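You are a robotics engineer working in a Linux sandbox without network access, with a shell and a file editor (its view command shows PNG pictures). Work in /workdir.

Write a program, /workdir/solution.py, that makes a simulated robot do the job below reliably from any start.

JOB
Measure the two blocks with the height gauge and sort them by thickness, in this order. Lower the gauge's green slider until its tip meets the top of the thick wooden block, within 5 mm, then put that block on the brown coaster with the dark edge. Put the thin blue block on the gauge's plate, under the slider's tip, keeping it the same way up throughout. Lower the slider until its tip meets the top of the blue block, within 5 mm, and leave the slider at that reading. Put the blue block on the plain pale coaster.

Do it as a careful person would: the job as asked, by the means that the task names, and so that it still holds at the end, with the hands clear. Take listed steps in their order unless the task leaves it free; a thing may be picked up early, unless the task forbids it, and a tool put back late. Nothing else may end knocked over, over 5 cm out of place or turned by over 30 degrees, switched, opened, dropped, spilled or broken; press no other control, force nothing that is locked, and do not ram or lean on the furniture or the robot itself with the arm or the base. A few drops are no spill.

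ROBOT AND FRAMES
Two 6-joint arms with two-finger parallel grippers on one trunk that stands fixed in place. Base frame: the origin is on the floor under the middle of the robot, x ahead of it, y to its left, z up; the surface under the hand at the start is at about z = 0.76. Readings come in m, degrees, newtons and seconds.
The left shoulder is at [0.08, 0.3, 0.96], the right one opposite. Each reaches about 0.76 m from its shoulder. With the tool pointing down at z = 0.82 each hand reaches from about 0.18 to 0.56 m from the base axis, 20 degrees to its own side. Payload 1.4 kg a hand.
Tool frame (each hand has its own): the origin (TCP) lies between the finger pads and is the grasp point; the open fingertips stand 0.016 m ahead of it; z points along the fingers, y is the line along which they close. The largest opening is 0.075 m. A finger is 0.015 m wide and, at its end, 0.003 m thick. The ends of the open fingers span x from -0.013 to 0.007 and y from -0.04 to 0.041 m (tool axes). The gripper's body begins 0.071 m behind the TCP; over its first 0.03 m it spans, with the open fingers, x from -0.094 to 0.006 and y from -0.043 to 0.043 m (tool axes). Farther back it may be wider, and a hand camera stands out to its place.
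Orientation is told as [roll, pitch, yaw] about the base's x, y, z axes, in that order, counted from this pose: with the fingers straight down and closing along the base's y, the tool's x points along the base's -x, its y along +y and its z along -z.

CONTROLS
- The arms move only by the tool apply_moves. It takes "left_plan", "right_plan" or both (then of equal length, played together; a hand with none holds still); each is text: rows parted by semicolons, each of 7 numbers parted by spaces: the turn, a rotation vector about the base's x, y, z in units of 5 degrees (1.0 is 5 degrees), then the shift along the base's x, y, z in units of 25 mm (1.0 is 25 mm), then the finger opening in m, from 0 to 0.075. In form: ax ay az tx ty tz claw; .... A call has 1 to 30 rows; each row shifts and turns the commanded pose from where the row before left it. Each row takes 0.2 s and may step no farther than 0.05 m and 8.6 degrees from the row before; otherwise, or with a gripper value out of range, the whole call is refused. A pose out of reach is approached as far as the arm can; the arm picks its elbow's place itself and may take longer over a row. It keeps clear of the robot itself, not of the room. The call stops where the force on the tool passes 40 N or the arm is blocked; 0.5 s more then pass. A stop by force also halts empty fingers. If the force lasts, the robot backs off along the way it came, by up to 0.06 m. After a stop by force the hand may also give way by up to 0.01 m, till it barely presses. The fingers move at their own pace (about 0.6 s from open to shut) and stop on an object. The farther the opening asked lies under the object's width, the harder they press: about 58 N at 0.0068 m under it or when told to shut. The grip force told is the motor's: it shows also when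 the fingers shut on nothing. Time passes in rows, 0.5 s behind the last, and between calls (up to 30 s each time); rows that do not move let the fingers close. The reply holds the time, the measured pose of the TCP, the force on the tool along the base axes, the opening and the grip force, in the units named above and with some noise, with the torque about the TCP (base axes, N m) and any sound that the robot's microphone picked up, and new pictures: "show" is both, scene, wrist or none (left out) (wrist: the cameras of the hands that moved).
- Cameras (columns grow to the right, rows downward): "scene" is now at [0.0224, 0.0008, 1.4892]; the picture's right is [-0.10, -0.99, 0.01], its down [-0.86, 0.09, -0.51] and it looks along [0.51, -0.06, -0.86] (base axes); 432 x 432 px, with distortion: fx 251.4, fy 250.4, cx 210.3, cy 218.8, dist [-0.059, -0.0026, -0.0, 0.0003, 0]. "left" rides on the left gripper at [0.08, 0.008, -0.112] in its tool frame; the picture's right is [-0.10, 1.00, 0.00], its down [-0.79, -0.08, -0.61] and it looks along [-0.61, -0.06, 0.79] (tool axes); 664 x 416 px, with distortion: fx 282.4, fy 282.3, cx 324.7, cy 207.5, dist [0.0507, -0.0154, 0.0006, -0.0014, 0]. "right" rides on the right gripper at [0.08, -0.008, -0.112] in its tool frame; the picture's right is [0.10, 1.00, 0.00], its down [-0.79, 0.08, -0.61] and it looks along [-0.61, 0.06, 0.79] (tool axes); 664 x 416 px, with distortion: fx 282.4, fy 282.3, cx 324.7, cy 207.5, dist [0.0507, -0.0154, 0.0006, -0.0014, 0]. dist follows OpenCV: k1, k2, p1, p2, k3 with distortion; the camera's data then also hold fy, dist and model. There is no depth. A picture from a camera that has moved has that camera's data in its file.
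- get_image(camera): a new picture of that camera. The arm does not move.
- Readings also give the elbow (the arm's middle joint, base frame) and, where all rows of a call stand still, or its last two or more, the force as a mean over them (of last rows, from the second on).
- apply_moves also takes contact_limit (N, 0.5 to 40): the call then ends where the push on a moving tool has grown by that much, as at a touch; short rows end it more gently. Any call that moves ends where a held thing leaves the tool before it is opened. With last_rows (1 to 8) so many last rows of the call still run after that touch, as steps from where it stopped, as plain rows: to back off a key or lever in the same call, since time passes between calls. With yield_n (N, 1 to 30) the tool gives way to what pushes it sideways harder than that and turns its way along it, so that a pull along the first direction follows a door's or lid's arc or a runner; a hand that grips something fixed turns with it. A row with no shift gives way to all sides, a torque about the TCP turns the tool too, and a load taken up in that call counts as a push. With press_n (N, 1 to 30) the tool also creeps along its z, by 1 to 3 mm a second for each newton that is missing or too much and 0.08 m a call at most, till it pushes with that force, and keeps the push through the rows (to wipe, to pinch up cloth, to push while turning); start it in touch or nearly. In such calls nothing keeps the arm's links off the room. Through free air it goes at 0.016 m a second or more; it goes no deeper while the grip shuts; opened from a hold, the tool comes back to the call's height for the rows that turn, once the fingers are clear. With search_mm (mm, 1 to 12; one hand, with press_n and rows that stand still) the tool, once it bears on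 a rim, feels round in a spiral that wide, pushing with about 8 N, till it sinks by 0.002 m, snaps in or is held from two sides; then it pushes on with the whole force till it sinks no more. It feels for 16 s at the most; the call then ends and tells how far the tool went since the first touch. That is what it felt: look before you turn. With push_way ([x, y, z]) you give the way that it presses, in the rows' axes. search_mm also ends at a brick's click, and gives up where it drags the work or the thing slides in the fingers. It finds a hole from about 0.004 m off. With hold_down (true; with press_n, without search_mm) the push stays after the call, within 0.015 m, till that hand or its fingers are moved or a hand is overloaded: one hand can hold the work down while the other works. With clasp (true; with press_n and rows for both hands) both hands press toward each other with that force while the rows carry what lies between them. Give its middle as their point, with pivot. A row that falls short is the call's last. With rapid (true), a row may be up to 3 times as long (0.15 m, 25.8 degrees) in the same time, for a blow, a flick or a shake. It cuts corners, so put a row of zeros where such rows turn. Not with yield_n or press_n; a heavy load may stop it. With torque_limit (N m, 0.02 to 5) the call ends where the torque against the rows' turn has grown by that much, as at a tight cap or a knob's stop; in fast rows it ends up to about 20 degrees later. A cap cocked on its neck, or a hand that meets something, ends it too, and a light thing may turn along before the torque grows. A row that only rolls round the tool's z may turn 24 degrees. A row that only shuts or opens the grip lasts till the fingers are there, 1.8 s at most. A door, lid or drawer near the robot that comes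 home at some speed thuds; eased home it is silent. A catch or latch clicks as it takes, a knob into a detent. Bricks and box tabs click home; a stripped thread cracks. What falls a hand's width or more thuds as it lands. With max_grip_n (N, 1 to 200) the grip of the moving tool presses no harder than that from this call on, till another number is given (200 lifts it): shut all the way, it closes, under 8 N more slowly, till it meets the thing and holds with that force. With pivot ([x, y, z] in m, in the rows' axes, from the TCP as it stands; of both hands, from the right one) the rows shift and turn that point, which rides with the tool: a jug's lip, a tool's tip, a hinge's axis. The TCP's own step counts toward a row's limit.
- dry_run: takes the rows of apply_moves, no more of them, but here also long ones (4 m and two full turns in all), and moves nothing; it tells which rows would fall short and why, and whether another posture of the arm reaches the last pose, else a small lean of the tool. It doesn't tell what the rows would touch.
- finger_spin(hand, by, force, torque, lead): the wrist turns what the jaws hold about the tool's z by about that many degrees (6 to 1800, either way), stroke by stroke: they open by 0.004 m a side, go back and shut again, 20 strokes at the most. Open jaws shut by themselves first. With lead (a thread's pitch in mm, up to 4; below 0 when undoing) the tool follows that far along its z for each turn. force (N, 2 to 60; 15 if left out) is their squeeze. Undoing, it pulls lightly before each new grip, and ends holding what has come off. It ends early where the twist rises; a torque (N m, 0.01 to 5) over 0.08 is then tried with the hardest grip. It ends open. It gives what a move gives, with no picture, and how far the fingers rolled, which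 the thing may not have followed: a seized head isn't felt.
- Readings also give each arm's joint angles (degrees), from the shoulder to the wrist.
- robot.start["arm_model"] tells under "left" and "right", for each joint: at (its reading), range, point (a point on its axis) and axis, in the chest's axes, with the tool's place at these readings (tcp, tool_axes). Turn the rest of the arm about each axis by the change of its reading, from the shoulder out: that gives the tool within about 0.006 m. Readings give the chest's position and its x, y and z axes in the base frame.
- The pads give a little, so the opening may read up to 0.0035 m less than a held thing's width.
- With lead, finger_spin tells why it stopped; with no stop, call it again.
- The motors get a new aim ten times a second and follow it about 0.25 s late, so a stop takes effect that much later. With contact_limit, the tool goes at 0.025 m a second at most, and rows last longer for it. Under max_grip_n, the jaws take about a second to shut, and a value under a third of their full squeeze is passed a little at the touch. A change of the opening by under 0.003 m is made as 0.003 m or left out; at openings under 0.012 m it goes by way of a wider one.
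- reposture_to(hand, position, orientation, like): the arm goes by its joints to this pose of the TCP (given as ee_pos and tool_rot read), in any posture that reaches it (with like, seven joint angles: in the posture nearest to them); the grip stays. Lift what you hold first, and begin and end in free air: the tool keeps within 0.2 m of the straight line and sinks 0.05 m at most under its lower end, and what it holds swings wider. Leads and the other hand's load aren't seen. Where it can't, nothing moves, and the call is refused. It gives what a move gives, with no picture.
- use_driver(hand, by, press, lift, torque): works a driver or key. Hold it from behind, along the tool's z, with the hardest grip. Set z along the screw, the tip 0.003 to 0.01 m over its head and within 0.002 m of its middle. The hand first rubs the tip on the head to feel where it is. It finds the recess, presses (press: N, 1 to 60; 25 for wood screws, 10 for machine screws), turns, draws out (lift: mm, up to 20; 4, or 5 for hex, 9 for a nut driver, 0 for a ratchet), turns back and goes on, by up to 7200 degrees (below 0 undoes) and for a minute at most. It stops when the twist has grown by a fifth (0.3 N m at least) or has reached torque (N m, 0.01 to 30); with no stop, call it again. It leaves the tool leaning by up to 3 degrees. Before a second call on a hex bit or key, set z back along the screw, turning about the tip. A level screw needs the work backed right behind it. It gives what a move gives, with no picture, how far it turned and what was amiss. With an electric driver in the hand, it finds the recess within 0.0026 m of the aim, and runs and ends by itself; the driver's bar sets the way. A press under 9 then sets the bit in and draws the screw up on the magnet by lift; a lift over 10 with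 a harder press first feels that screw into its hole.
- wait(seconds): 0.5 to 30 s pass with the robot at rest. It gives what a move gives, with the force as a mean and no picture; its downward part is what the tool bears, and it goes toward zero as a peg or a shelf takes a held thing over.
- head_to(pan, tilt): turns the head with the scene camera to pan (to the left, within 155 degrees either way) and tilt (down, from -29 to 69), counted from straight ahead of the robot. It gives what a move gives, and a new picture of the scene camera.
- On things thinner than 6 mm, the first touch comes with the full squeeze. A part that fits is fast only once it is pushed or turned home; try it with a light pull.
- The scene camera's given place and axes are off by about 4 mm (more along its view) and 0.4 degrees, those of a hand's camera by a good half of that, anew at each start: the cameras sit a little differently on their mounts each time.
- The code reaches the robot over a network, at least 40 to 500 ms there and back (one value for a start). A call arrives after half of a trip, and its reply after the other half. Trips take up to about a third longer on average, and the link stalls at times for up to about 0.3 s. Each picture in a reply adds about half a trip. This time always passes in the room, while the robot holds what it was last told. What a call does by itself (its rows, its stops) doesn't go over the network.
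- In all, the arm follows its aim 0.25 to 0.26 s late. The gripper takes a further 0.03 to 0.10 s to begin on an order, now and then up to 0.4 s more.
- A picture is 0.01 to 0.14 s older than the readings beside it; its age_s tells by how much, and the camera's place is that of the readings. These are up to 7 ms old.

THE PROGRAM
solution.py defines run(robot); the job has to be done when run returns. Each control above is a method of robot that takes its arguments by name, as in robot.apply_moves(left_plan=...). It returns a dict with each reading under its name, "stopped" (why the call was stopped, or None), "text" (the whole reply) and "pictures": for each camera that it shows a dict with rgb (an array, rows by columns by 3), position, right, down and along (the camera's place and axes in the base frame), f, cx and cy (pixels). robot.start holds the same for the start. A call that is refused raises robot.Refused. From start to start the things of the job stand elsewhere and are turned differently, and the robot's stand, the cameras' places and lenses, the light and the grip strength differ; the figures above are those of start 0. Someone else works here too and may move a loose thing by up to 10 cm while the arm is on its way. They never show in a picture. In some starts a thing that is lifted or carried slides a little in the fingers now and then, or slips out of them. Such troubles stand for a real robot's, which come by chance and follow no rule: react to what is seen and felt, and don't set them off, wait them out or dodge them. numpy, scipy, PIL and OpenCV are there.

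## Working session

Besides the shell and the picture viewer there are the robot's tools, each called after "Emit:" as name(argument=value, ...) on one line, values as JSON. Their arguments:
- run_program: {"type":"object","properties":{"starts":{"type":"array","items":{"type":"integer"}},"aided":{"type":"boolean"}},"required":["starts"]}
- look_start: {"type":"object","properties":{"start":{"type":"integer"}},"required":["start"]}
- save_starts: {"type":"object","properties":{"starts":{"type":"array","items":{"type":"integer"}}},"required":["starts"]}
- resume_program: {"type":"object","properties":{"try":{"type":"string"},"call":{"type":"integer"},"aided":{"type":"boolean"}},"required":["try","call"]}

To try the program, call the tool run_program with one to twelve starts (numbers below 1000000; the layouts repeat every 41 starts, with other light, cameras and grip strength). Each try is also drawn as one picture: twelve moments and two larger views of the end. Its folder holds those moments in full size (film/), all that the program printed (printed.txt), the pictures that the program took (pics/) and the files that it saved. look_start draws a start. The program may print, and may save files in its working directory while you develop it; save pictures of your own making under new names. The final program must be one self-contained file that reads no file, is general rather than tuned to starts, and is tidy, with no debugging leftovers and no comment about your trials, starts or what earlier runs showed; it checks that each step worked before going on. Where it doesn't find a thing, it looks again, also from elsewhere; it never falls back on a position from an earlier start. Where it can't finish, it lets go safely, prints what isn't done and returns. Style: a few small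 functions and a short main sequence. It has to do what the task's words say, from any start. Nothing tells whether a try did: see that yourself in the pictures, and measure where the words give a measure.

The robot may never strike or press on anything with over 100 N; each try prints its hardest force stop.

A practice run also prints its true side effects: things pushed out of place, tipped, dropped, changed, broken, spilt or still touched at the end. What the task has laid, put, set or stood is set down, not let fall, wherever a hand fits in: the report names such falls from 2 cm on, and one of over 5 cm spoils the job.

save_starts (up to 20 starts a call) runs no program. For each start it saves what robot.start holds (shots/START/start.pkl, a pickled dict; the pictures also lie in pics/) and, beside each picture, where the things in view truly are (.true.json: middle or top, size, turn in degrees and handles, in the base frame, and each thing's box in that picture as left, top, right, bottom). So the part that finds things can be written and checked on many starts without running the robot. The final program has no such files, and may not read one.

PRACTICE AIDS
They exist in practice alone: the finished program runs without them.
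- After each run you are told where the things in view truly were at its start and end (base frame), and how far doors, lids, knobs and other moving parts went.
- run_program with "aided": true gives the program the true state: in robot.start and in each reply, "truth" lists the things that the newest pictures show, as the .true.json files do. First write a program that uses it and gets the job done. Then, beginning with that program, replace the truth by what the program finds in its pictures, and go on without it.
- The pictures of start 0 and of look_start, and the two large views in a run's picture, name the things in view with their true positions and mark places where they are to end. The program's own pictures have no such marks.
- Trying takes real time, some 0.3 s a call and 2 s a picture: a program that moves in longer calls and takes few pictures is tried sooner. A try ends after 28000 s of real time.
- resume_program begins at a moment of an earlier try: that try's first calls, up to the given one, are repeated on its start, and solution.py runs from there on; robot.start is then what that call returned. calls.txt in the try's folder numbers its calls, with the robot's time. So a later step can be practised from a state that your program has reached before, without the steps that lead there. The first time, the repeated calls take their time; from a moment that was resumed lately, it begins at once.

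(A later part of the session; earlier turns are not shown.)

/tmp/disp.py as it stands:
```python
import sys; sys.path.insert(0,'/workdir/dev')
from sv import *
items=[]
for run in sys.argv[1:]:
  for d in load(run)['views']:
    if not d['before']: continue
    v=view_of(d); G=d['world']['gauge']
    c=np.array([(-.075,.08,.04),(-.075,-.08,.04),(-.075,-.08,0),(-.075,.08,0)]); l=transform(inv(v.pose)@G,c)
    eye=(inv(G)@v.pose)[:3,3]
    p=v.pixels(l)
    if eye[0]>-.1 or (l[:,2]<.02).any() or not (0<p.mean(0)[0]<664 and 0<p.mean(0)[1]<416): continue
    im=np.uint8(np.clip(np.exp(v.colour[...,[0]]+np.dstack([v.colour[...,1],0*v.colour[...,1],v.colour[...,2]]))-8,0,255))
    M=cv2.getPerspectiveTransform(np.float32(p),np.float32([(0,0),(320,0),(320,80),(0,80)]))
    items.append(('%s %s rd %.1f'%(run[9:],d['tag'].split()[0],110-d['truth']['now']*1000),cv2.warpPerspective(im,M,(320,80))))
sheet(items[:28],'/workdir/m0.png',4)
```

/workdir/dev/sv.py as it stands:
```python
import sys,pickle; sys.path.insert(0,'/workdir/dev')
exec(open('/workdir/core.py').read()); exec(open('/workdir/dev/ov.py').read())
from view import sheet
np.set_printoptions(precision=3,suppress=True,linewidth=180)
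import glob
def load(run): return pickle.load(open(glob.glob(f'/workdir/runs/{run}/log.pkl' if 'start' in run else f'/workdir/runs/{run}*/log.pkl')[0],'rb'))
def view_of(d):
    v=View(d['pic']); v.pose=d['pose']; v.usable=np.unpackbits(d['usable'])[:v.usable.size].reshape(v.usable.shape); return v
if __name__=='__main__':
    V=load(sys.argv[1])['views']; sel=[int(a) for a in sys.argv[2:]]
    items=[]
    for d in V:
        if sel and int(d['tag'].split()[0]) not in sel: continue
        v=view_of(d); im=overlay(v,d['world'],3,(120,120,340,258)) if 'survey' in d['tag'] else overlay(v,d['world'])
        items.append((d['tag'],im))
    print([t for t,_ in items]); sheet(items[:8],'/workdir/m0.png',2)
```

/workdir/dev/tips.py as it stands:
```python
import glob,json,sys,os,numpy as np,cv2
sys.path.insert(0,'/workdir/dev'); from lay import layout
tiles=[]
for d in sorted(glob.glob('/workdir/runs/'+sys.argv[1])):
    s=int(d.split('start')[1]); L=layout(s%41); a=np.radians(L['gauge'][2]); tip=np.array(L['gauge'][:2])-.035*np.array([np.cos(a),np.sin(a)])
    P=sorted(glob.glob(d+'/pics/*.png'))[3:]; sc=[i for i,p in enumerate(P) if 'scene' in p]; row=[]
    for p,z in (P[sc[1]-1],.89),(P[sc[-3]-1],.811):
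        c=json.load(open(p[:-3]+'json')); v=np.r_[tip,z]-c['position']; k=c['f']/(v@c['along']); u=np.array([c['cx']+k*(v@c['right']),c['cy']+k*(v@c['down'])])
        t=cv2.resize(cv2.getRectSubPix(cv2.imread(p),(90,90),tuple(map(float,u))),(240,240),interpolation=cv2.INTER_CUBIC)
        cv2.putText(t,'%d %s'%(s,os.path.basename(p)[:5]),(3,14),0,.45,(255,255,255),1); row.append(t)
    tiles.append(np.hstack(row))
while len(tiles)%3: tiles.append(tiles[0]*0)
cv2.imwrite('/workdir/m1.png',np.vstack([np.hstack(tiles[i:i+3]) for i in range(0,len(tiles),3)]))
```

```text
truly, at the start (base frame, m): gauge slider middle [0.615, -0.056, 0.926], slid to 0.0015 (shut 0.0, open 0.109); wood block middle [0.559, 0.007, 0.842], turned -135.0 degrees; coaster middle [0.465, -0.269, 0.765], turned -158.0 degrees; printed mounting block middle [0.385, -0.095, 0.768], turned -150.0 degrees; gauge plate top [0.562, 0.004, 0.795], turned -135.0 degrees; birch coaster blank middle [0.281, -0.303, 0.764], turned 100.0 degrees; whip finisher middle [0.474, -0.378, 0.764], turned -131.0 degrees; dubbing pick middle [0.363, -0.477, 0.764], turned -140.0 degrees; bead head hook middle [0.564, -0.259, 0.762], turned 135.0 degrees; resin head fly middle [0.489, -0.463, 0.775], turned -135.0 degrees; cork pad middle [0.502, -0.474, 0.766], turned -135.0 degrees; blue block hole neck middle [0.385, -0.095, 0.771], slid to -0.0 (shut 0.0, open 0.005); resin head fly middle [0.509, -0.483, 0.775], turned -135.0 degrees; ultraviolet torch switch middle [0.61, -0.372, 0.792], turned to -18.0 degrees (shut -18.0, open 18.0); ultraviolet torch middle [0.612, -0.371, 0.773], turned -60.0 degrees; bead head hook middle [0.606, -0.217, 0.762], turned 135.0 degrees
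truly, at the end (base frame, m): gauge slider middle [0.615, -0.057, 0.834], slid to 0.0933 (shut 0.0, open 0.109); wood block middle [0.474, -0.271, 0.817], turned -151.0 degrees; coaster middle [0.466, -0.269, 0.765], turned -158.0 degrees; printed mounting block middle [0.281, -0.304, 0.776], turned -165.0 degrees; gauge plate top [0.563, 0.003, 0.795], turned -135.0 degrees; birch coaster blank middle [0.281, -0.303, 0.764], turned 101.0 degrees; fly reel middle [0.317, -0.571, 0.783], turned -135.0 degrees; fly reel middle [0.225, -0.663, 0.783], turned -135.0 degrees; dubbing pick middle [0.363, -0.477, 0.764], turned -140.0 degrees; line winder crank middle [0.353, -0.72, 0.854], turned to 0.0 degrees (shut 0.0, open 360.0); line winder zero button middle [0.308, -0.704, 0.792], slid to -0.0 (shut 0.0, open 0.003); line winder cradle middle [0.46, -0.629, 0.794], turned to 0.0 degrees (shut 0.0, open 360.0); line winder supply spool middle [0.467, -0.707, 0.854], turned to 0.0 degrees (shut 0.0, open 360.0); resin head fly middle [0.489, -0.463, 0.775], turned -135.0 degrees; resin head fly middle [0.509, -0.483, 0.775], turned -135.0 degrees; cork pad middle [0.502, -0.474, 0.766], turned -135.0 degrees
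truly, parts that move: gauge slider slides from 0 (shut) to 109 (open) mm: 1.5 at the start, 1.5 to 94.2 on the way, 93.3 at the end; blue block hole neck slides from 0 (shut) to 5 (open) mm: -0 at the start, -0 to -0 on the way, 0 at the end; ultraviolet torch switch turns from -18 (shut) to 18 (open) degrees: -18 at the start, -18 to -18 on the way, -18 at the end; line winder cradle turns from 0 (shut) to 360 (open) degrees: 0 at the start, 0 to 0 on the way, 0 at the end; line winder crank turns from 0 (shut) to 360 (open) degrees: 0 at the start, 0 to 0 on the way, 0 at the end; line winder supply spool turns from 0 (shut) to 360 (open) degrees: 0 at the start, 0 to 0 on the way, 0 at the end; gauge clear button slides from 0 (shut) to 3 (open) mm: -0 at the start, -0 to -0 on the way, -0 at the end; rotary vise crank turns from 0 (shut) to 360 (open) degrees: 0 at the start, 0 to 0 on the way, 0 at the end
done

start 914128: the program ran to its end; ended at 437 s after 175 calls; force stops 0; side effects: none; picture: runs/025_start914128/film.png
truly, at the start (base frame, m): gauge slider middle [0.615, -0.056, 0.926], slid to 0.0015 (shut 0.0, open 0.109); wood block middle [0.559, 0.007, 0.842], turned -135.0 degrees; coaster middle [0.494, -0.156, 0.765], turned -40.0 degrees; printed mounting block middle [0.371, -0.191, 0.768], turned 142.0 degrees; gauge plate top [0.562, 0.004, 0.795], turned -135.0 degrees; birch coaster blank middle [0.332, -0.306, 0.764], turned 79.0 degrees; whip finisher middle [0.474, -0.378, 0.764], turned -131.0 degrees; blue block hole neck middle [0.371, -0.191, 0.771], slid to -0.0 (shut 0.0, open 0.005); dubbing pick middle [0.363, -0.477, 0.764], turned -140.0 degrees; bead head hook middle [0.564, -0.259, 0.762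], turned 135.0 degrees; resin head fly middle [0.489, -0.463, 0.775], turned -135.0 degrees; cork pad middle [0.502, -0.474, 0.766], turned -135.0 degrees; resin head fly middle [0.509, -0.483, 0.775], turned -135.0 degrees; ultraviolet torch switch middle [0.61, -0.372, 0.792], turned to -18.0 degrees (shut -18.0, open 18.0); ultraviolet torch middle [0.612, -0.371, 0.773], turned -60.0 degrees; bead head hook middle [0.606, -0.217, 0.762], turned 135.0 degrees
truly, at the end (base frame, m): gauge slider middle [0.615, -0.056, 0.834], slid to 0.0932 (shut 0.0, open 0.109); wood block middle [0.497, -0.16, 0.817], turned -153.0 degrees; coaster middle [0.494, -0.155, 0.765], turned -40.0 degrees; printed mounting block middle [0.335, -0.307, 0.776], turned -152.0 degrees; gauge plate top [0.562, 0.004, 0.795], turned -135.0 degrees; birch coaster blank middle [0.332, -0.306, 0.764], turned 79.0 degrees; fly reel middle [0.317, -0.571, 0.783], turned -135.0 degrees; fly reel middle [0.225, -0.663, 0.783], turned -135.0 degrees; line winder crank middle [0.353, -0.72, 0.854], turned to 0.0 degrees (shut 0.0, open 360.0); dubbing pick middle [0.363, -0.477, 0.764], turned -140.0 degrees; line winder zero button middle [0.308, -0.704, 0.792], slid to -0.0 (shut 0.0, open 0.003); line winder cradle middle [0.46, -0.629, 0.794], turned to 0.0 degrees (shut 0.0, open 360.0); line winder supply spool middle [0.467, -0.707, 0.854], turned to 0.0 degrees (shut 0.0, open 360.0); resin head fly middle [0.489, -0.463, 0.775], turned -135.0 degrees; resin head fly middle [0.509, -0.483, 0.775], turned -135.0 degrees; cork pad middle [0.502, -0.474, 0.766], turned -135.0 degrees
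truly, parts that move: gauge slider slides from 0 (shut) to 109 (open) mm: 1.5 at the start, 1.5 to 94.2 on the way, 93.2 at the end; blue block hole neck slides from 0 (shut) to 5 (open) mm: -0 at the start, -0 to -0 on the way, 0 at the end; ultraviolet torch switch turns from -18 (shut) to 18 (open) degrees: -18 at the start, -18 to -18 on the way, -18 at the end; line winder cradle turns from 0 (shut) to 360 (open) degrees: 0 at the start, 0 to 0 on the way, 0 at the end; line winder supply spool turns from 0 (shut) to 360 (open) degrees: 0 at the start, 0 to 0 on the way, 0 at the end; gauge clear button slides from 0 (shut) to 3 (open) mm: -0 at the start, -0 to -0 on the way, -0 at the end; rotary vise crank turns from 0 (shut) to 360 (open) degrees: 0 at the start, 0 to 0 on the way, 0 at the end; rotary vise cam lever turns from 0 (shut) to 70 (open) degrees: 70 at the start, 70 to 70 on the way, 70 at the end
trying again: blue is no longer where it was
done

start 175313: the program ran to its end; ended at 401 s after 168 calls; force stops 0; side effects: none; picture: runs/025_start175313/film.png
truly, at the start (base frame, m): gauge slider middle [0.544, -0.056, 0.926], slid to 0.0015 (shut 0.0, open 0.109); wood block middle [0.488, 0.007, 0.842], turned -135.0 degrees; coaster middle [0.419, -0.209, 0.765], turned 51.0 degrees; printed mounting block middle [0.379, -0.076, 0.768], turned 53.0 degrees; gauge plate top [0.491, 0.004, 0.795], turned -135.0 degrees; birch coaster blank middle [0.312, -0.271, 0.764], turned -140.0 degrees; whip finisher middle [0.403, -0.378, 0.764], turned -131.0 degrees; bead head hook middle [0.493, -0.259, 0.762], turned 135.0 degrees; ultraviolet torch switch middle [0.539, -0.372, 0.792], turned to -18.0 degrees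 (shut -18.0, open 18.0); ultraviolet torch middle [0.541, -0.371, 0.773], turned -60.0 degrees; resin head fly middle [0.419, -0.463, 0.775], turned -135.0 degrees; bead head hook middle [0.535, -0.217, 0.762], turned 135.0 degrees; cork pad middle [0.431, -0.474, 0.766], turned -135.0 degrees; resin head fly middle [0.438, -0.483, 0.775], turned -135.0 degrees; dubbing pick middle [0.293, -0.477, 0.764], turned -140.0 degrees; blue block hole neck middle [0.379, -0.076, 0.771], slid to -0.0 (shut 0.0, open 0.005)
truly, at the end (base frame, m): gauge slider middle [0.544, -0.056, 0.834], slid to 0.0931 (shut 0.0, open 0.109); wood block middle [0.428, -0.206, 0.817], turned -135.0 degrees; coaster middle [0.42, -0.209, 0.765], turned 51.0 degrees; printed mounting block middle [0.312, -0.275, 0.776], turned 32.0 degrees; gauge plate top [0.491, 0.004, 0.795], turned -135.0 degrees; birch coaster blank middle [0.312, -0.271, 0.764], turned -140.0 degrees; fly reel middle [0.246, -0.571, 0.783], turned -135.0 degrees; dubbing pick middle [0.293, -0.477, 0.764], turned -140.0 degrees; line winder crank middle [0.282, -0.72, 0.854], turned to 0.0 degrees (shut 0.0, open 360.0); fly reel middle [0.154, -0.663, 0.783], turned -135.0 degrees; line winder zero button middle [0.237, -0.704, 0.792], slid to -0.0 (shut 0.0, open 0.003); line winder cradle middle [0.389, -0.629, 0.794], turned to 0.0 degrees (shut 0.0, open 360.0); resin head fly middle [0.419, -0.463, 0.775], turned -135.0 degrees; line winder supply spool middle [0.396, -0.707, 0.854], turned to 0.0 degrees (shut 0.0, open 360.0); resin head fly middle [0.438, -0.483, 0.775], turned -135.0 degrees; cork pad middle [0.431, -0.474, 0.766], turned -135.0 degrees
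truly, parts that move: gauge slider slides from 0 (shut) to 109 (open) mm: 1.5 at the start, 1.5 to 94.1 on the way, 93.1 at the end; ultraviolet torch switch turns from -18 (shut) to 18 (open) degrees: -18 at the start, -18 to -18 on the way, -18 at the end; blue block hole neck slides from 0 (shut) to 5 (open) mm: -0 at the start, -0 to -0 on the way, 0 at the end; line winder crank turns from 0 (shut) to 360 (open) degrees: 0 at the start, 0 to 0 on the way, 0 at the end; line winder cradle turns from 0 (shut) to 360 (open) degrees: 0 at the start, 0 to 0 on the way, 0 at the end; line winder supply spool turns from 0 (shut) to 360 (open) degrees: 0 at the start, 0 to 0 on the way, 0 at the end; gauge clear button slides from 0 (shut) to 3 (open) mm: -0 at the start, -0 to -0 on the way, -0 at the end; rotary vise crank turns from 0 (shut) to 360 (open) degrees: 0 at the start, 0 to 0 on the way, 0 at the end
done

start 501674: the program ran to its end; ended at 381 s after 165 calls; force stops 0; side effects: none; picture: runs/025_start501674/film.png
truly, at the start (base frame, m): gauge slider middle [0.579, -0.021, 0.926], slid to 0.0015 (shut 0.0, open 0.109); wood block middle [0.523, 0.042, 0.842], turned -135.0 degrees; coaster middle [0.453, -0.125, 0.765], turned 17.0 degrees; printed mounting block middle [0.372, -0.031, 0.768], turned 167.0 degrees; gauge plate top [0.527, 0.039, 0.795], turned -135.0 degrees; birch coaster blank middle [0.373, -0.259, 0.764], turned 163.0 degrees; whip finisher middle [0.438, -0.343, 0.764], turned -131.0 degrees; resin head fly middle [0.454, -0.428, 0.775], turned -135.0 degrees; dubbing pick middle [0.328, -0.442, 0.764], turned -140.0 degrees; bead head hook middle [0.528, -0.224, 0.762], turned 135.0 degrees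; cork pad middle [0.467, -0.438, 0.766], turned -135.0 degrees; resin head fly middle [0.474, -0.448, 0.775], turned -135.0 degrees; ultraviolet torch switch middle [0.575, -0.337, 0.792], turned to -18.0 degrees (shut -18.0, open 18.0); ultraviolet torch middle [0.576, -0.336, 0.773], turned -60.0 degrees; gauge clear button middle [0.437, 0.058, 0.778], slid to -0.0 (shut 0.0, open 0.003); hook hone middle [0.58, -0.509, 0.768], turned -55.0 degrees
truly, at the end (base frame, m): gauge slider middle [0.579, -0.021, 0.834], slid to 0.0932 (shut 0.0, open 0.109); wood block middle [0.462, -0.122, 0.817], turned -135.0 degrees; coaster middle [0.454, -0.125, 0.765], turned 18.0 degrees; printed mounting block middle [0.377, -0.261, 0.776], turned -137.0 degrees; gauge plate top [0.527, 0.039, 0.795], turned -135.0 degrees; birch coaster blank middle [0.373, -0.259, 0.764], turned 163.0 degrees; fly reel middle [0.281, -0.536, 0.783], turned -135.0 degrees; line winder crank middle [0.317, -0.685, 0.854], turned to 0.0 degrees (shut 0.0, open 360.0); fly reel middle [0.19, -0.628, 0.783], turned -135.0 degrees; line winder zero button middle [0.272, -0.668, 0.792], slid to -0.0 (shut 0.0, open 0.003); dubbing pick middle [0.328, -0.442, 0.764], turned -140.0 degrees; line winder supply spool middle [0.431, -0.672, 0.854], turned to 0.0 degrees (shut 0.0, open 360.0); line winder cradle middle [0.424, -0.594, 0.794], turned to 0.0 degrees (shut 0.0, open 360.0); resin head fly middle [0.454, -0.428, 0.775], turned -135.0 degrees; resin head fly middle [0.474, -0.448, 0.775], turned -135.0 degrees; cork pad middle [0.467, -0.438, 0.766], turned -135.0 degrees
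truly, parts that move: gauge slider slides from 0 (shut) to 109 (open) mm: 1.5 at the start, 1.5 to 94.2 on the way, 93.2 at the end; ultraviolet torch switch turns from -18 (shut) to 18 (open) degrees: -18 at the start, -18 to -18 on the way, -18 at the end; gauge clear button slides from 0 (shut) to 3 (open) mm: -0 at the start, -0 to -0 on the way, -0 at the end; line winder cradle turns from 0 (shut) to 360 (open) degrees: 0 at the start, 0 to 0 on the way, 0 at the end; line winder crank turns from 0 (shut) to 360 (open) degrees: 0 at the start, 0 to 0 on the way, 0 at the end; line winder supply spool turns from 0 (shut) to 360 (open) degrees: 0 at the start, 0 to 0 on the way, 0 at the end; rotary vise crank turns from 0 (shut) to 360 (open) degrees: 0 at the start, 0 to 0 on the way, 0 at the end; rotary vise cam lever turns from 0 (shut) to 70 (open) degrees: 70 at the start, 70 to 70 on the way, 70 at the end
done

start 144729: the program ran to its end; ended at 397 s after 164 calls; force stops 0; side effects: none; picture: runs/025_start144729/film.png
truly, at the start (base frame, m): gauge slider middle [0.579, -0.021, 0.926], slid to 0.0015 (shut 0.0, open 0.109); wood block middle [0.523, 0.042, 0.842], turned -135.0 degrees; coaster middle [0.41, -0.211, 0.765], turned 42.0 degrees; printed mounting block middle [0.361, -0.084, 0.768], turned 41.0 degrees; gauge plate top [0.527, 0.039, 0.795], turned -135.0 degrees; birch coaster blank middle [0.25, -0.281, 0.764], turned 48.0 degrees; whip finisher middle [0.438, -0.343, 0.764], turned -131.0 degrees; resin head fly middle [0.454, -0.428, 0.775], turned -135.0 degrees; dubbing pick middle [0.328, -0.442, 0.764], turned -140.0 degrees; bead head hook middle [0.528, -0.224, 0.762], turned 135.0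 degrees; cork pad middle [0.467, -0.438, 0.766], turned -135.0 degrees; resin head fly middle [0.474, -0.448, 0.775], turned -135.0 degrees; ultraviolet torch switch middle [0.575, -0.337, 0.792], turned to -18.0 degrees (shut -18.0, open 18.0); ultraviolet torch middle [0.576, -0.336, 0.773], turned -60.0 degrees; blue block hole neck middle [0.361, -0.084, 0.771], slid to -0.0 (shut 0.0, open 0.005); gauge clear button middle [0.437, 0.058, 0.778], slid to -0.0 (shut 0.0, open 0.003)
truly, at the end (base frame, m): gauge slider middle [0.583, -0.023, 0.834], slid to 0.0931 (shut 0.0, open 0.109); wood block middle [0.416, -0.204, 0.817], turned -133.0 degrees; coaster middle [0.411, -0.21, 0.765], turned 43.0 degrees; printed mounting block middle [0.25, -0.284, 0.776], turned 15.0 degrees; gauge plate top [0.529, 0.036, 0.795], turned -134.0 degrees; birch coaster blank middle [0.25, -0.281, 0.764], turned 48.0 degrees; fly reel middle [0.281, -0.536, 0.783], turned -135.0 degrees; line winder crank middle [0.317, -0.685, 0.854], turned to 0.0 degrees (shut 0.0, open 360.0); fly reel middle [0.19, -0.628, 0.783], turned -135.0 degrees; line winder zero button middle [0.272, -0.668, 0.792], slid to -0.0 (shut 0.0, open 0.003); dubbing pick middle [0.328, -0.442, 0.764], turned -140.0 degrees; line winder supply spool middle [0.431, -0.672, 0.854], turned to 0.0 degrees (shut 0.0, open 360.0); line winder cradle middle [0.424, -0.594, 0.794], turned to 0.0 degrees (shut 0.0, open 360.0); resin head fly middle [0.454, -0.428, 0.775], turned -135.0 degrees; resin head fly middle [0.474, -0.448, 0.775], turned -135.0 degrees; cork pad middle [0.467, -0.438, 0.766], turned -135.0 degrees
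truly, parts that move: gauge slider slides from 0 (shut) to 109 (open) mm: 1.5 at the start, 1.5 to 94.2 on the way, 93.1 at the end; ultraviolet torch switch turns from -18 (shut) to 18 (open) degrees: -18 at the start, -18 to -18 on the way, -18 at the end; blue block hole neck slides from 0 (shut) to 5 (open) mm: -0 at the start, -0 to -0 on the way, 0 at the end; gauge clear button slides from 0 (shut) to 3 (open) mm: -0 at the start, -0 to -0 on the way, -0 at the end; line winder cradle turns from 0 (shut) to 360 (open) degrees: 0 at the start, 0 to 0 on the way, 0 at the end; line winder crank turns from 0 (shut) to 360 (open) degrees: 0 at the start, 0 to 0 on the way, 0 at the end; line winder supply spool turns from 0 (shut) to 360 (open) degrees: 0 at the start, 0 to 0 on the way, 0 at the end; rotary vise crank turns from 0 (shut) to 360 (open) degrees: 0 at the start, 0 to 0 on the way, 0 at the end
trying again: the left hand cannot reach there
done

start 34284: the program ran to its end; ended at 547 s after 221 calls; force stops 0; side effects: none; picture: runs/025_start34284/film.png
truly, at the start (base frame, m): gauge slider middle [0.474, 0.395, 0.926], slid to 0.0015 (shut 0.0, open 0.109); wood block middle [0.39, 0.4, 0.842], turned -90.0 degrees; coaster middle [0.481, 0.244, 0.765], turned 104.0 degrees; printed mounting block middle [0.364, 0.273, 0.768], turned -1.0 degrees; birch coaster blank middle [0.493, 0.053, 0.764], turned 34.0 degrees; wax applicator middle [0.39, -0.34, 0.78], turned -90.0 degrees; line wax tin middle [0.5, -0.35, 0.77], turned -90.0 degrees; fly reel middle [0.628, -0.31, 0.783], turned -90.0 degrees; fly reel middle [0.628, -0.18, 0.783], turned -90.0 degrees; gauge clear button middle [0.318, 0.35, 0.778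], slid to -0.0 (shut 0.0, open 0.003); dubbing pick middle [0.594, -0.08, 0.764], turned -95.0 degrees; height gauge middle [0.43, 0.4, 0.89], turned -90.0 degrees; line winder crank middle [0.759, -0.26, 0.854], turned to 0.0 degrees (shut 0.0, open 360.0); line winder cradle middle [0.77, -0.12, 0.794], turned to 0.0 degrees (shut 0.0, open 360.0); resin head fly middle [0.673, 0.018, 0.775], turned -90.0 degrees; bobbin holder middle [0.606, 0.641, 0.767], turned -98.0 degrees
truly, at the end (base frame, m): gauge slider middle [0.475, 0.395, 0.836], slid to 0.0915 (shut 0.0, open 0.109); wood block middle [0.486, 0.245, 0.817], turned -151.0 degrees; coaster middle [0.482, 0.244, 0.765], turned 104.0 degrees; printed mounting block middle [0.498, 0.053, 0.776], turned -48.0 degrees; gauge plate top [0.395, 0.4, 0.795], turned -90.0 degrees; birch coaster blank middle [0.493, 0.053, 0.764], turned 34.0 degrees; gauge clear button middle [0.319, 0.35, 0.778], slid to -0.0 (shut 0.0, open 0.003); height gauge middle [0.43, 0.4, 0.89], turned -90.0 degrees; wax applicator middle [0.39, -0.34, 0.78], turned -90.0 degrees; line wax tin middle [0.5, -0.35, 0.77], turned -90.0 degrees
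truly, parts that move: gauge slider slides from 0 (shut) to 109 (open) mm: 1.5 at the start, 1.5 to 94.2 on the way, 91.5 at the end; gauge clear button slides from 0 (shut) to 3 (open) mm: -0 at the start, -0 to -0 on the way, -0 at the end; line winder crank turns from 0 (shut) to 360 (open) degrees: 0 at the start, 0 to 0 on the way, 0 at the end; line winder cradle turns from 0 (shut) to 360 (open) degrees: 0 at the start, 0 to 0 on the way, 0 at the end; blue block hole neck slides from 0 (shut) to 5 (open) mm: -0 at the start, -0 to -0 on the way, 0 at the end; rotary vise cam lever turns from 0 (shut) to 70 (open) degrees: 70 at the start, 70 to 70 on the way, 70 at the end; rotary vise crank turns from 0 (shut) to 360 (open) degrees: 0 at the start, 0 to 0 on the way, 0 at the end; ultraviolet torch switch turns from -18 (shut) to 18 (open) degrees: -18 at the start, -18 to -18 on the way, -18 at the end
trying again: no free route found
done

start 170610: the program ran to its end; ended at 444 s after 169 calls; force stops 0; side effects: none; picture: runs/025_start170610/film.png
truly, at the start (base frame, m): gauge slider middle [0.721, -0.021, 0.926], slid to 0.0015 (shut 0.0, open 0.109); wood block middle [0.665, 0.042, 0.842], turned -135.0 degrees; coaster middle [0.59, -0.107, 0.765], turned -23.0 degrees; printed mounting block middle [0.467, -0.146, 0.768], turned 27.0 degrees; gauge plate top [0.668, 0.039, 0.795], turned -135.0 degrees; birch coaster blank middle [0.338, -0.223, 0.764], turned 37.0 degrees; dubbing pick middle [0.469, -0.442, 0.764], turned -140.0 degrees; blue block hole neck middle [0.467, -0.146, 0.771], slid to -0.0 (shut 0.0, open 0.005); whip finisher middle [0.58, -0.343, 0.764], turned -131.0 degrees; fly reel middle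 [0.423, -0.536, 0.783], turned -135.0 degrees; cork pad middle [0.608, -0.438, 0.766], turned -135.0 degrees; bead head hook middle [0.67, -0.224, 0.762], turned 135.0 degrees; gauge clear button middle [0.579, 0.058, 0.778], slid to -0.0 (shut 0.0, open 0.003); wax applicator middle [0.141, -0.481, 0.78], turned -135.0 degrees; ultraviolet torch middle [0.718, -0.336, 0.773], turned -60.0 degrees; line wax tin middle [0.212, -0.566, 0.77], turned -135.0 degrees
truly, at the end (base frame, m): gauge slider middle [0.721, -0.021, 0.834], slid to 0.0932 (shut 0.0, open 0.109); wood block middle [0.595, -0.107, 0.817], turned -133.0 degrees; coaster middle [0.591, -0.107, 0.765], turned -23.0 degrees; printed mounting block middle [0.341, -0.224, 0.776], turned 15.0 degrees; gauge plate top [0.668, 0.039, 0.795], turned -135.0 degrees; birch coaster blank middle [0.338, -0.224, 0.764], turned 37.0 degrees; wax applicator middle [0.141, -0.481, 0.78], turned -135.0 degrees; line wax tin middle [0.212, -0.566, 0.77], turned -135.0 degrees; fly reel middle [0.331, -0.628, 0.783], turned -135.0 degrees; fly reel middle [0.423, -0.536, 0.783], turned -135.0 degrees; line winder zero button middle [0.414, -0.668, 0.792], slid to -0.0 (shut 0.0, open 0.003); line winder crank middle [0.459, -0.685, 0.854], turned to 0.0 degrees (shut 0.0, open 360.0); dubbing pick middle [0.469, -0.442, 0.764], turned -140.0 degrees; line winder supply spool middle [0.573, -0.672, 0.854], turned to 0.0 degrees (shut 0.0, open 360.0); line winder cradle middle [0.566, -0.594, 0.794], turned to 0.0 degrees (shut 0.0, open 360.0)
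truly, parts that move: gauge slider slides from 0 (shut) to 109 (open) mm: 1.5 at the start, 1.5 to 94.1 on the way, 93.2 at the end; blue block hole neck slides from 0 (shut) to 5 (open) mm: -0 at the start, -0 to -0 on the way, 0 at the end; gauge clear button slides from 0 (shut) to 3 (open) mm: -0 at the start, -0 to -0 on the way, -0 at the end; line winder cradle turns from 0 (shut) to 360 (open) degrees: 0 at the start, 0 to 0 on the way, 0 at the end; line winder crank turns from 0 (shut) to 360 (open) degrees: 0 at the start, 0 to 0 on the way, 0 at the end; line winder supply spool turns from 0 (shut) to 360 (open) degrees: 0 at the start, 0 to 0 on the way, 0 at the end; rotary vise crank turns from 0 (shut) to 360 (open) degrees: 0 at the start, 0 to 0 on the way, 0 at the end; rotary vise cam lever turns from 0 (shut) to 70 (open) degrees: 70 at the start, 70 to 70 on the way, 70 at the end
done

start 399272: the program ran to its end; ended at 532 s after 212 calls; force stops 0; side effects: none; picture: runs/025_start399272/film.png
truly, at the start (base frame, m): gauge slider middle [0.624, 0.195, 0.926], slid to 0.0015 (shut 0.0, open 0.109); wood block middle [0.54, 0.2, 0.842], turned -90.0 degrees; coaster middle [0.651, -0.083, 0.765], turned 81.0 degrees; printed mounting block middle [0.494, 0.009, 0.768], turned -168.0 degrees; gauge plate top [0.545, 0.2, 0.795], turned -90.0 degrees; birch coaster blank middle [0.504, -0.194, 0.764], turned -41.0 degrees; gauge clear button middle [0.468, 0.15, 0.778], slid to -0.0 (shut 0.0, open 0.003); height gauge middle [0.58, 0.2, 0.89], turned -90.0 degrees; wax applicator middle [0.54, -0.54, 0.78], turned -90.0 degrees; blue block hole neck middle [0.494, 0.009, 0.771], slid to -0.0 (shut 0.0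, open 0.005); dubbing pick middle [0.744, -0.28, 0.764], turned -95.0 degrees; line wax tin middle [0.65, -0.55, 0.77], turned -90.0 degrees; bobbin holder middle [0.765, 0.311, 0.767], turned -80.0 degrees; bead head hook middle [0.732, 0.135, 0.762], turned -180.0 degrees; fly reel middle [0.778, -0.38, 0.783], turned -90.0 degrees; whip finisher middle [0.752, -0.133, 0.764], turned -86.0 degrees
truly, at the end (base frame, m): gauge slider middle [0.625, 0.195, 0.834], slid to 0.0933 (shut 0.0, open 0.109); wood block middle [0.66, -0.084, 0.817], turned -165.0 degrees; coaster middle [0.651, -0.083, 0.765], turned 81.0 degrees; printed mounting block middle [0.507, -0.195, 0.776], turned 135.0 degrees; gauge plate top [0.545, 0.2, 0.795], turned -90.0 degrees; birch coaster blank middle [0.504, -0.194, 0.764], turned -41.0 degrees; wax applicator middle [0.54, -0.54, 0.78], turned -90.0 degrees
truly, parts that move: gauge slider slides from 0 (shut) to 109 (open) mm: 1.5 at the start, 1.4 to 94.1 on the way, 93.3 at the end; gauge clear button slides from 0 (shut) to 3 (open) mm: -0 at the start, -0 to -0 on the way, -0 at the end; blue block hole neck slides from 0 (shut) to 5 (open) mm: -0 at the start, -0 to -0 on the way, 0 at the end; rotary vise crank turns from 0 (shut) to 360 (open) degrees: 0 at the start, 0 to 0 on the way, 0 at the end; rotary vise cam lever turns from 0 (shut) to 70 (open) degrees: 70 at the start, 70 to 70 on the way, 70 at the end; ultraviolet torch switch turns from -18 (shut) to 18 (open) degrees: -18 at the start, -18 to -18 on the way, -18 at the end
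trying again: blue is no longer where it was
done

start 218483: the program ran to its end; ended at 451 s after 200 calls; force stops 0; side effects: none; picture: runs/025_start218483/film.png
truly, at the start (base frame, m): gauge slider middle [0.624, 0.195, 0.926], slid to 0.0015 (shut 0.0, open 0.109); wood block middle [0.54, 0.2, 0.842], turned -90.0 degrees; coaster middle [0.626, -0.003, 0.765], turned 109.0 degrees; printed mounting block middle [0.501, 0.009, 0.768], turned 68.0 degrees; gauge plate top [0.545, 0.2, 0.795], turned -90.0 degrees; birch coaster blank middle [0.576, -0.209, 0.764], turned -46.0 degrees; gauge clear button middle [0.468, 0.15, 0.778], slid to -0.0 (shut 0.0, open 0.003); height gauge middle [0.58, 0.2, 0.89], turned -90.0 degrees; wax applicator middle [0.54, -0.54, 0.78], turned -90.0 degrees; blue block hole neck middle [0.501, 0.009, 0.771], slid to -0.0 (shut 0.0, open 0.005); dubbing pick middle [0.744, -0.28, 0.764], turned -95.0 degrees; line wax tin middle [0.65, -0.55, 0.77], turned -90.0 degrees; bobbin holder middle [0.765, 0.311, 0.767], turned -80.0 degrees; bead head hook middle [0.732, 0.135, 0.762], turned -180.0 degrees; fly reel middle [0.778, -0.38, 0.783], turned -90.0 degrees; whip finisher middle [0.752, -0.133, 0.764], turned -86.0 degrees
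truly, at the end (base frame, m): gauge slider middle [0.625, 0.195, 0.834], slid to 0.093 (shut 0.0, open 0.109); wood block middle [0.626, 0.001, 0.817], turned -135.0 degrees; coaster middle [0.626, -0.003, 0.765], turned 109.0 degrees; printed mounting block middle [0.58, -0.207, 0.776], turned 91.0 degrees; gauge plate top [0.545, 0.2, 0.795], turned -90.0 degrees; birch coaster blank middle [0.576, -0.209, 0.764], turned -46.0 degrees; wax applicator middle [0.54, -0.54, 0.78], turned -90.0 degrees
truly, parts that move: gauge slider slides from 0 (shut) to 109 (open) mm: 1.5 at the start, 1.3 to 94.1 on the way, 93 at the end; gauge clear button slides from 0 (shut) to 3 (open) mm: -0 at the start, -0 to -0 on the way, -0 at the end; blue block hole neck slides from 0 (shut) to 5 (open) mm: -0 at the start, -0 to -0 on the way, 0 at the end; rotary vise crank turns from 0 (shut) to 360 (open) degrees: 0 at the start, 0 to 0 on the way, 0 at the end; ultraviolet torch switch turns from -18 (shut) to 18 (open) degrees: -18 at the start, -18 to -18 on the way, -18 at the end; rotary vise cam lever turns from 0 (shut) to 70 (open) degrees: 70 at the start, 70 to 70 on the way, 70 at the end
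done
```

```bash
cd /workdir && python dev/tips.py '025*' && cp m1.png /tmp/tips025.png && python dev/disp.py '025*' && cp m1.png /tmp/disp025.png; cat runs/025_start34284/printed.txt; ls runs/025_start34284
```

```text
144729 tip over plate: start 107.2 (true 108.5), after lowering 93.0 -> corrected 94.3 (wood 95)
170610 tip over plate: start 105.5 (true 108.5), after lowering 91.3 -> corrected 94.3 (wood 95)
175313 tip over plate: start 106.0 (true 108.5), after lowering 93.9 -> corrected 96.4 (wood 95)
218483 tip over plate: start 105.7 (true 108.5), after lowering 92.5 -> corrected 95.3 (wood 95)
34284 tip over plate: start 105.7 (true 108.5), after lowering 92.9 -> corrected 95.7 (wood 95)
399272 tip over plate: start 108.1 (true 108.5), after lowering 94.5 -> corrected 94.9 (wood 95)
trying again: no free route found
done
calls.txt
film
film.png
pics
printed.txt
solution.pyTraceback (most recent call last):
  File "/workdir/dev/disp.py", line 19, in <module>
    q,p,u,k=best; t=cv2.resize(cv2.getRectSubPix(cv2.imread(p),(int(k*.16),int(k*.1)),tuple(map(float,u))),(320,200),interpolation=cv2.INTER_CUBIC)[::-1,::-1].copy()
    ^^^^^^^
TypeError: cannot unpack non-iterable NoneType object
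```

View /tmp/tips025.png

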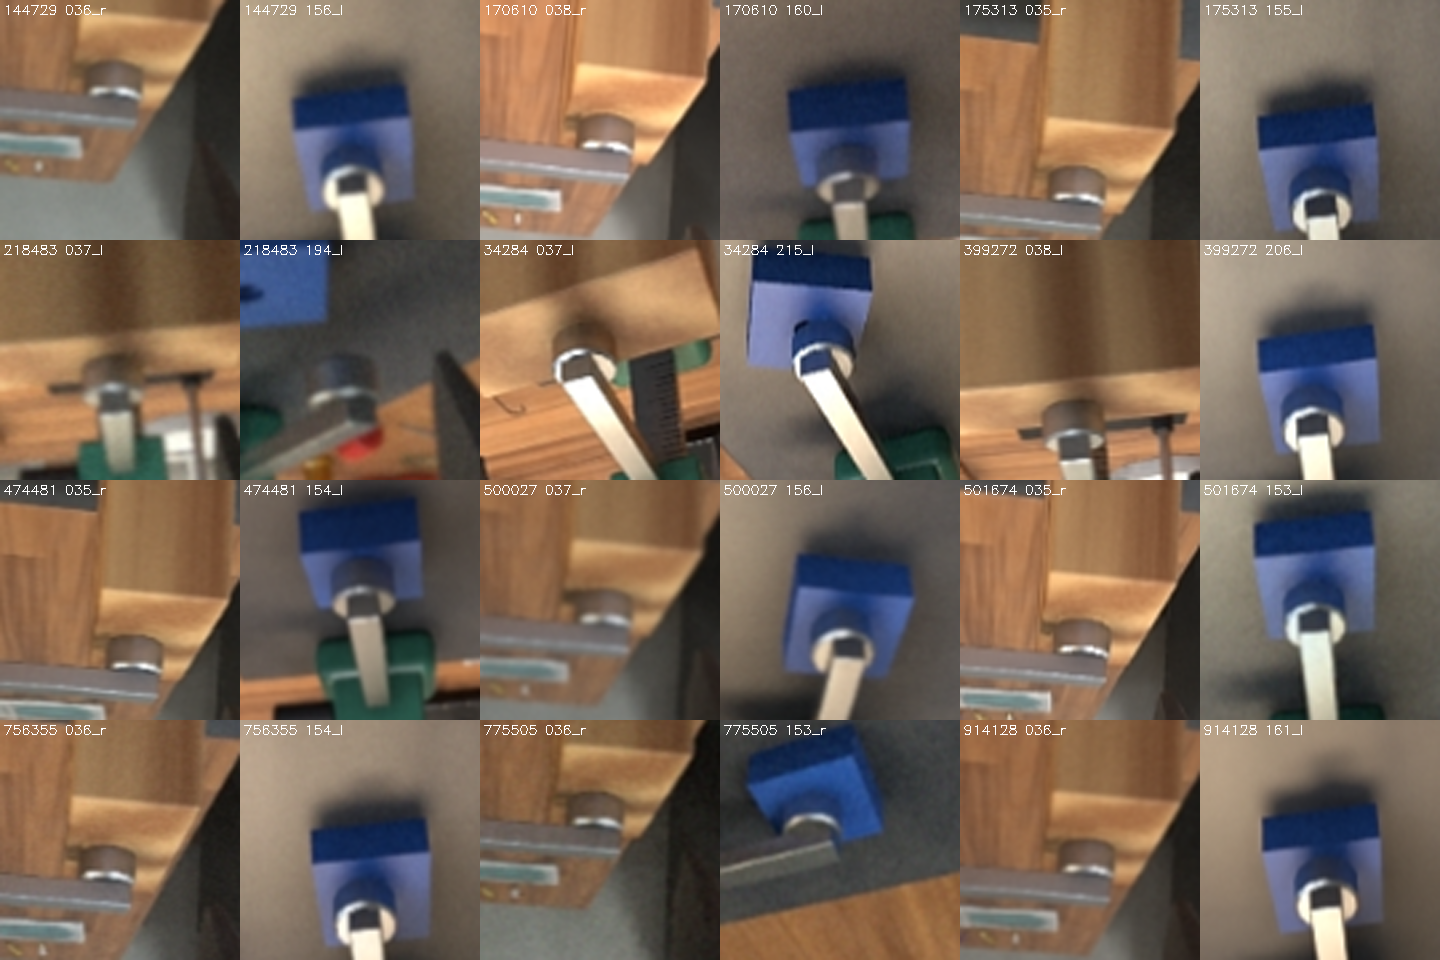

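View /workdir/runs/025_start34284/film.png

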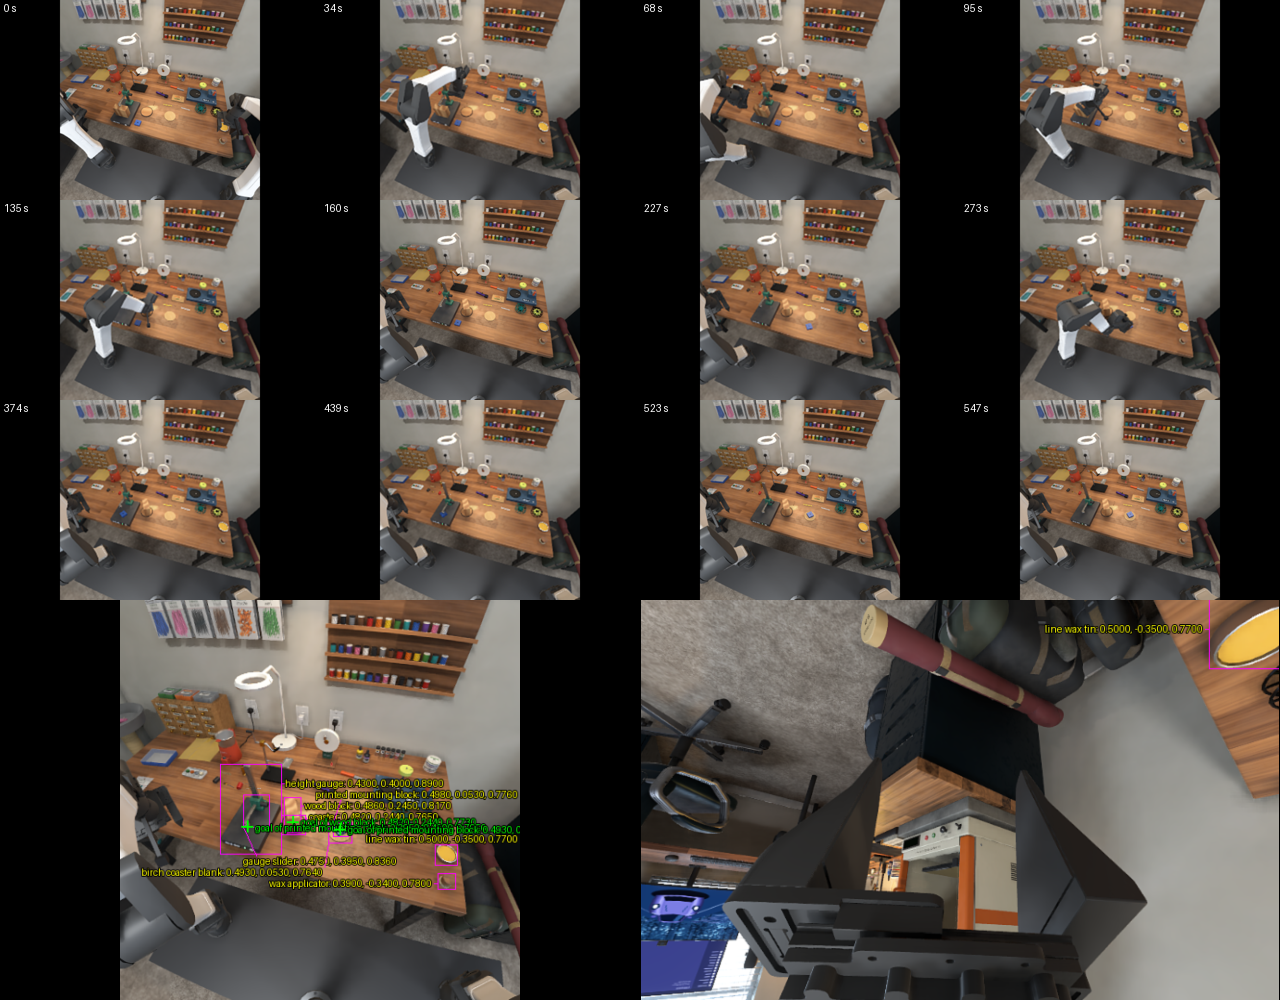

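```bash
cd /workdir && cat dev/disp.py; echo ------; cat dev/tips.py; echo -----; ls runs/025_start218483/pics | grep png | tail -50 | tr '\n' ' '; echo; tail -60 runs/025_start218483/calls.txt | cut -c1-150
```

```text
import glob,json,sys,os; sys.path.insert(0,'/workdir/dev'); from lay import layout
exec(open('/workdir/core.py').read())
tiles=[]
for d in sorted(glob.glob('/workdir/runs/'+sys.argv[1])):
    s=int(d.split('start')[1]); L=layout(s%41); G=shift(*L['gauge'][:2],BENCH)@turn('z',L['gauge'][2])@shift(-.035)
    P=sorted(glob.glob(d+'/pics/*.png'))[3:]; sc=[p for p in P if 'scene' in p]; out=[]
    for p in sc[0],sc[1]:
        c=json.load(open(p[:-3]+'json')); c['rgb']=cv2.imread(p)[...,::-1]; v=View(c); W={'robot':np.eye(4)}
        W['gauge']=search(v,W,'gauge',G,.03); refine(v,W,{'gauge':FLAT}); z=np.arange(.08,.115,.0005); S=W['gauge']@shift(z=z+PLATE)
        W['slider']=S[v.match('slider',S,W)[0].argmax()]; refine(v,W,{'slider':UPRIGHT}); out.append((W['slider'][2,3]-BENCH-PLATE)*1000)
    print(s,'tip over plate: start %.1f (true 108.5), after lowering %.1f -> corrected %.1f (wood 95)'%(*out,out[1]-out[0]+108.5))
    best=None
    for p in P[5:]:
        if 'scene' in p: continue
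        c=json.load(open(p[:-3]+'json')); v=(G@[-.075,.01,.018,1])[:3]-c['position']; zz=v@c['along']
        if zz<.05: continue
        k=c['f']/zz; u=np.array([c['cx']+k*(v@c['right']),c['cy']+k*(v@c['down'])]); q=v@G[:3,0]/norm(v)**2
        if 90<u[0]<570 and 60<u[1]<360 and (best is None or q>best[0]): best=q,p,u,k
    q,p,u,k=best; t=cv2.resize(cv2.getRectSubPix(cv2.imread(p),(int(k*.16),int(k*.1)),tuple(map(float,u))),(320,200),interpolation=cv2.INTER_CUBIC)[::-1,::-1].copy()
    cv2.putText(t,'%d %s'%(s,os.path.basename(p)[:5]),(3,14),0,.45,(255,255,255),1); tiles.append(t)
while len(tiles)%4: tiles.append(tiles[0]*0)
cv2.imwrite('/workdir/m1.png',np.vstack([np.hstack(tiles[i:i+4]) for i in range(0,len(tiles),4)]))
------
import glob,json,sys,os,numpy as np,cv2
sys.path.insert(0,'/workdir/dev'); from lay import layout
tiles=[]
for d in sorted(glob.glob('/workdir/runs/'+sys.argv[1])):
    s=int(d.split('start')[1]); L=layout(s%41); a=np.radians(L['gauge'][2]); tip=np.array(L['gauge'][:2])-.035*np.array([np.cos(a),np.sin(a)])
    P=sorted(glob.glob(d+'/pics/*.png'))[3:]; sc=[i for i,p in enumerate(P) if 'scene' in p]; row=[]
    for p,z in (P[sc[1]-1],.89),(P[sc[-3]-1],.811):
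        c=json.load(open(p[:-3]+'json')); v=np.r_[tip,z]-c['position']; k=c['f']/(v@c['along']); u=np.array([c['cx']+k*(v@c['right']),c['cy']+k*(v@c['down'])])
        t=cv2.resize(cv2.getRectSubPix(cv2.imread(p),(90,90),tuple(map(float,u))),(240,240),interpolation=cv2.INTER_CUBIC)
        cv2.putText(t,'%d %s'%(s,os.path.basename(p)[:5]),(3,14),0,.45,(255,255,255),1); row.append(t)
    tiles.append(np.hstack(row))
while len(tiles)%3: tiles.append(tiles[0]*0)
cv2.imwrite('/workdir/m1.png',np.vstack([np.hstack(tiles[i:i+3]) for i in range(0,len(tiles),3)]))
-----
000_left.png 000_right.png 000_scene.png 004_scene.png 007_left.png 011_left.png 013_left.png 037_left.png 040_scene.png 044_right.png 048_right.png 050_right.png 065_right.png 069_right.png 089_right.png 092_scene.png 093_scene.png 097_left.png 100_left.png 109_left.png 111_left.png 127_left.png 129_scene.png 131_left.png 135_left.png 137_left.png 158_left.png 161_scene.png 164_left.png 167_left.png 177_left.png 179_left.png 194_left.png 196_scene.png 200_right.png 203_right.png 211_right.png 214_right.png 228_right.png 231_scene.png 232_scene.png 234_left.png 
141 317.2 s apply_moves
142 319.2 s apply_moves
143 320.2 s apply_moves
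144 321.5 s apply_moves
145 322.7 s apply_moves
146 323.5 s apply_moves
147 328.8 s apply_moves
148 329.6 s apply_moves
149 332.5 s apply_moves
150 333.5 s apply_moves
151 334.5 s apply_moves
152 335.6 s apply_moves
153 336.6 s apply_moves
154 337.6 s apply_moves
155 338.6 s apply_moves
156 339.6 s apply_moves
157 340.8 s apply_moves
158 341.8 s apply_moves
159 343.0 s apply_moves
160 344.4 s apply_moves
161 346.0 s apply_moves
162 346.8 s apply_moves
163 355.1 s apply_moves
164 356.2 s head_to
165 365.1 s apply_moves
166 372.6 s apply_moves
167 374.1 s apply_moves
168 375.0 s apply_moves
169 378.8 s apply_moves
170 379.6 s apply_moves
171 383.3 s apply_moves
172 384.5 s apply_moves
173 385.5 s apply_moves
174 387.1 s apply_moves
175 388.3 s apply_moves
176 389.3 s apply_moves
177 390.3 s apply_moves
178 391.1 s apply_moves
179 400.2 s apply_moves
180 401.1 s apply_moves
181 404.7 s apply_moves
182 405.8 s apply_moves
183 406.8 s apply_moves
184 407.8 s apply_moves
185 408.8 s apply_moves
186 409.8 s apply_moves
187 410.8 s apply_moves
188 411.8 s apply_moves
189 413.0 s apply_moves
190 414.0 s apply_moves
191 415.2 s apply_moves
192 416.6 s apply_moves
193 418.2 s apply_moves
194 419.0 s apply_moves
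195 426.5 s apply_moves
196 427.6 s head_to
197 433.4 s head_to
198 443.2 s apply_moves
199 444.0 s apply_moves
200 450.7 s apply_moves
```

```bash
cd /workdir && python - <<'E'
import cv2,numpy as np
d='runs/025_start218483/pics/'
ims=[]
for n in ['158_left','164_left','167_left','177_left','179_left','194_left','200_right','203_right','211_right']:
    im=cv2.resize(cv2.imread(d+n+'.png'),(498,312)); cv2.putText(im,n,(4,16),0,.55,(255,255,255),1); ims.append(im)
cv2.imwrite('/tmp/c218483.png',np.vstack([np.hstack(ims[i:i+3]) for i in (0,3,6)]))
E
sed -i 's/^    q,p,u,k=best; /    if best is None: continue\n    q,p,u,k=best; /' dev/disp.py && python dev/disp.py '025*'
```

```text
144729 tip over plate: start 107.2 (true 108.5), after lowering 93.0 -> corrected 94.3 (wood 95)
170610 tip over plate: start 105.5 (true 108.5), after lowering 91.3 -> corrected 94.3 (wood 95)
175313 tip over plate: start 106.0 (true 108.5), after lowering 93.9 -> corrected 96.4 (wood 95)
218483 tip over plate: start 105.7 (true 108.5), after lowering 92.5 -> corrected 95.3 (wood 95)
34284 tip over plate: start 105.7 (true 108.5), after lowering 92.9 -> corrected 95.7 (wood 95)
399272 tip over plate: start 108.1 (true 108.5), after lowering 94.5 -> corrected 94.9 (wood 95)
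474481 tip over plate: start 105.3 (true 108.5), after lowering 90.7 -> corrected 93.9 (wood 95)
500027 tip over plate: start 107.4 (true 108.5), after lowering 92.5 -> corrected 93.6 (wood 95)
501674 tip over plate: start 104.7 (true 108.5), after lowering 91.7 -> corrected 95.6 (wood 95)
756355 tip over plate: start 101.8 (true 108.5), after lowering 89.9 -> corrected 96.5 (wood 95)
775505 tip over plate: start 104.1 (true 108.5), after lowering 90.4 -> corrected 94.8 (wood 95)
914128 tip over plate: start 106.6 (true 108.5), after lowering 91.6 -> corrected 93.6 (wood 95)
```

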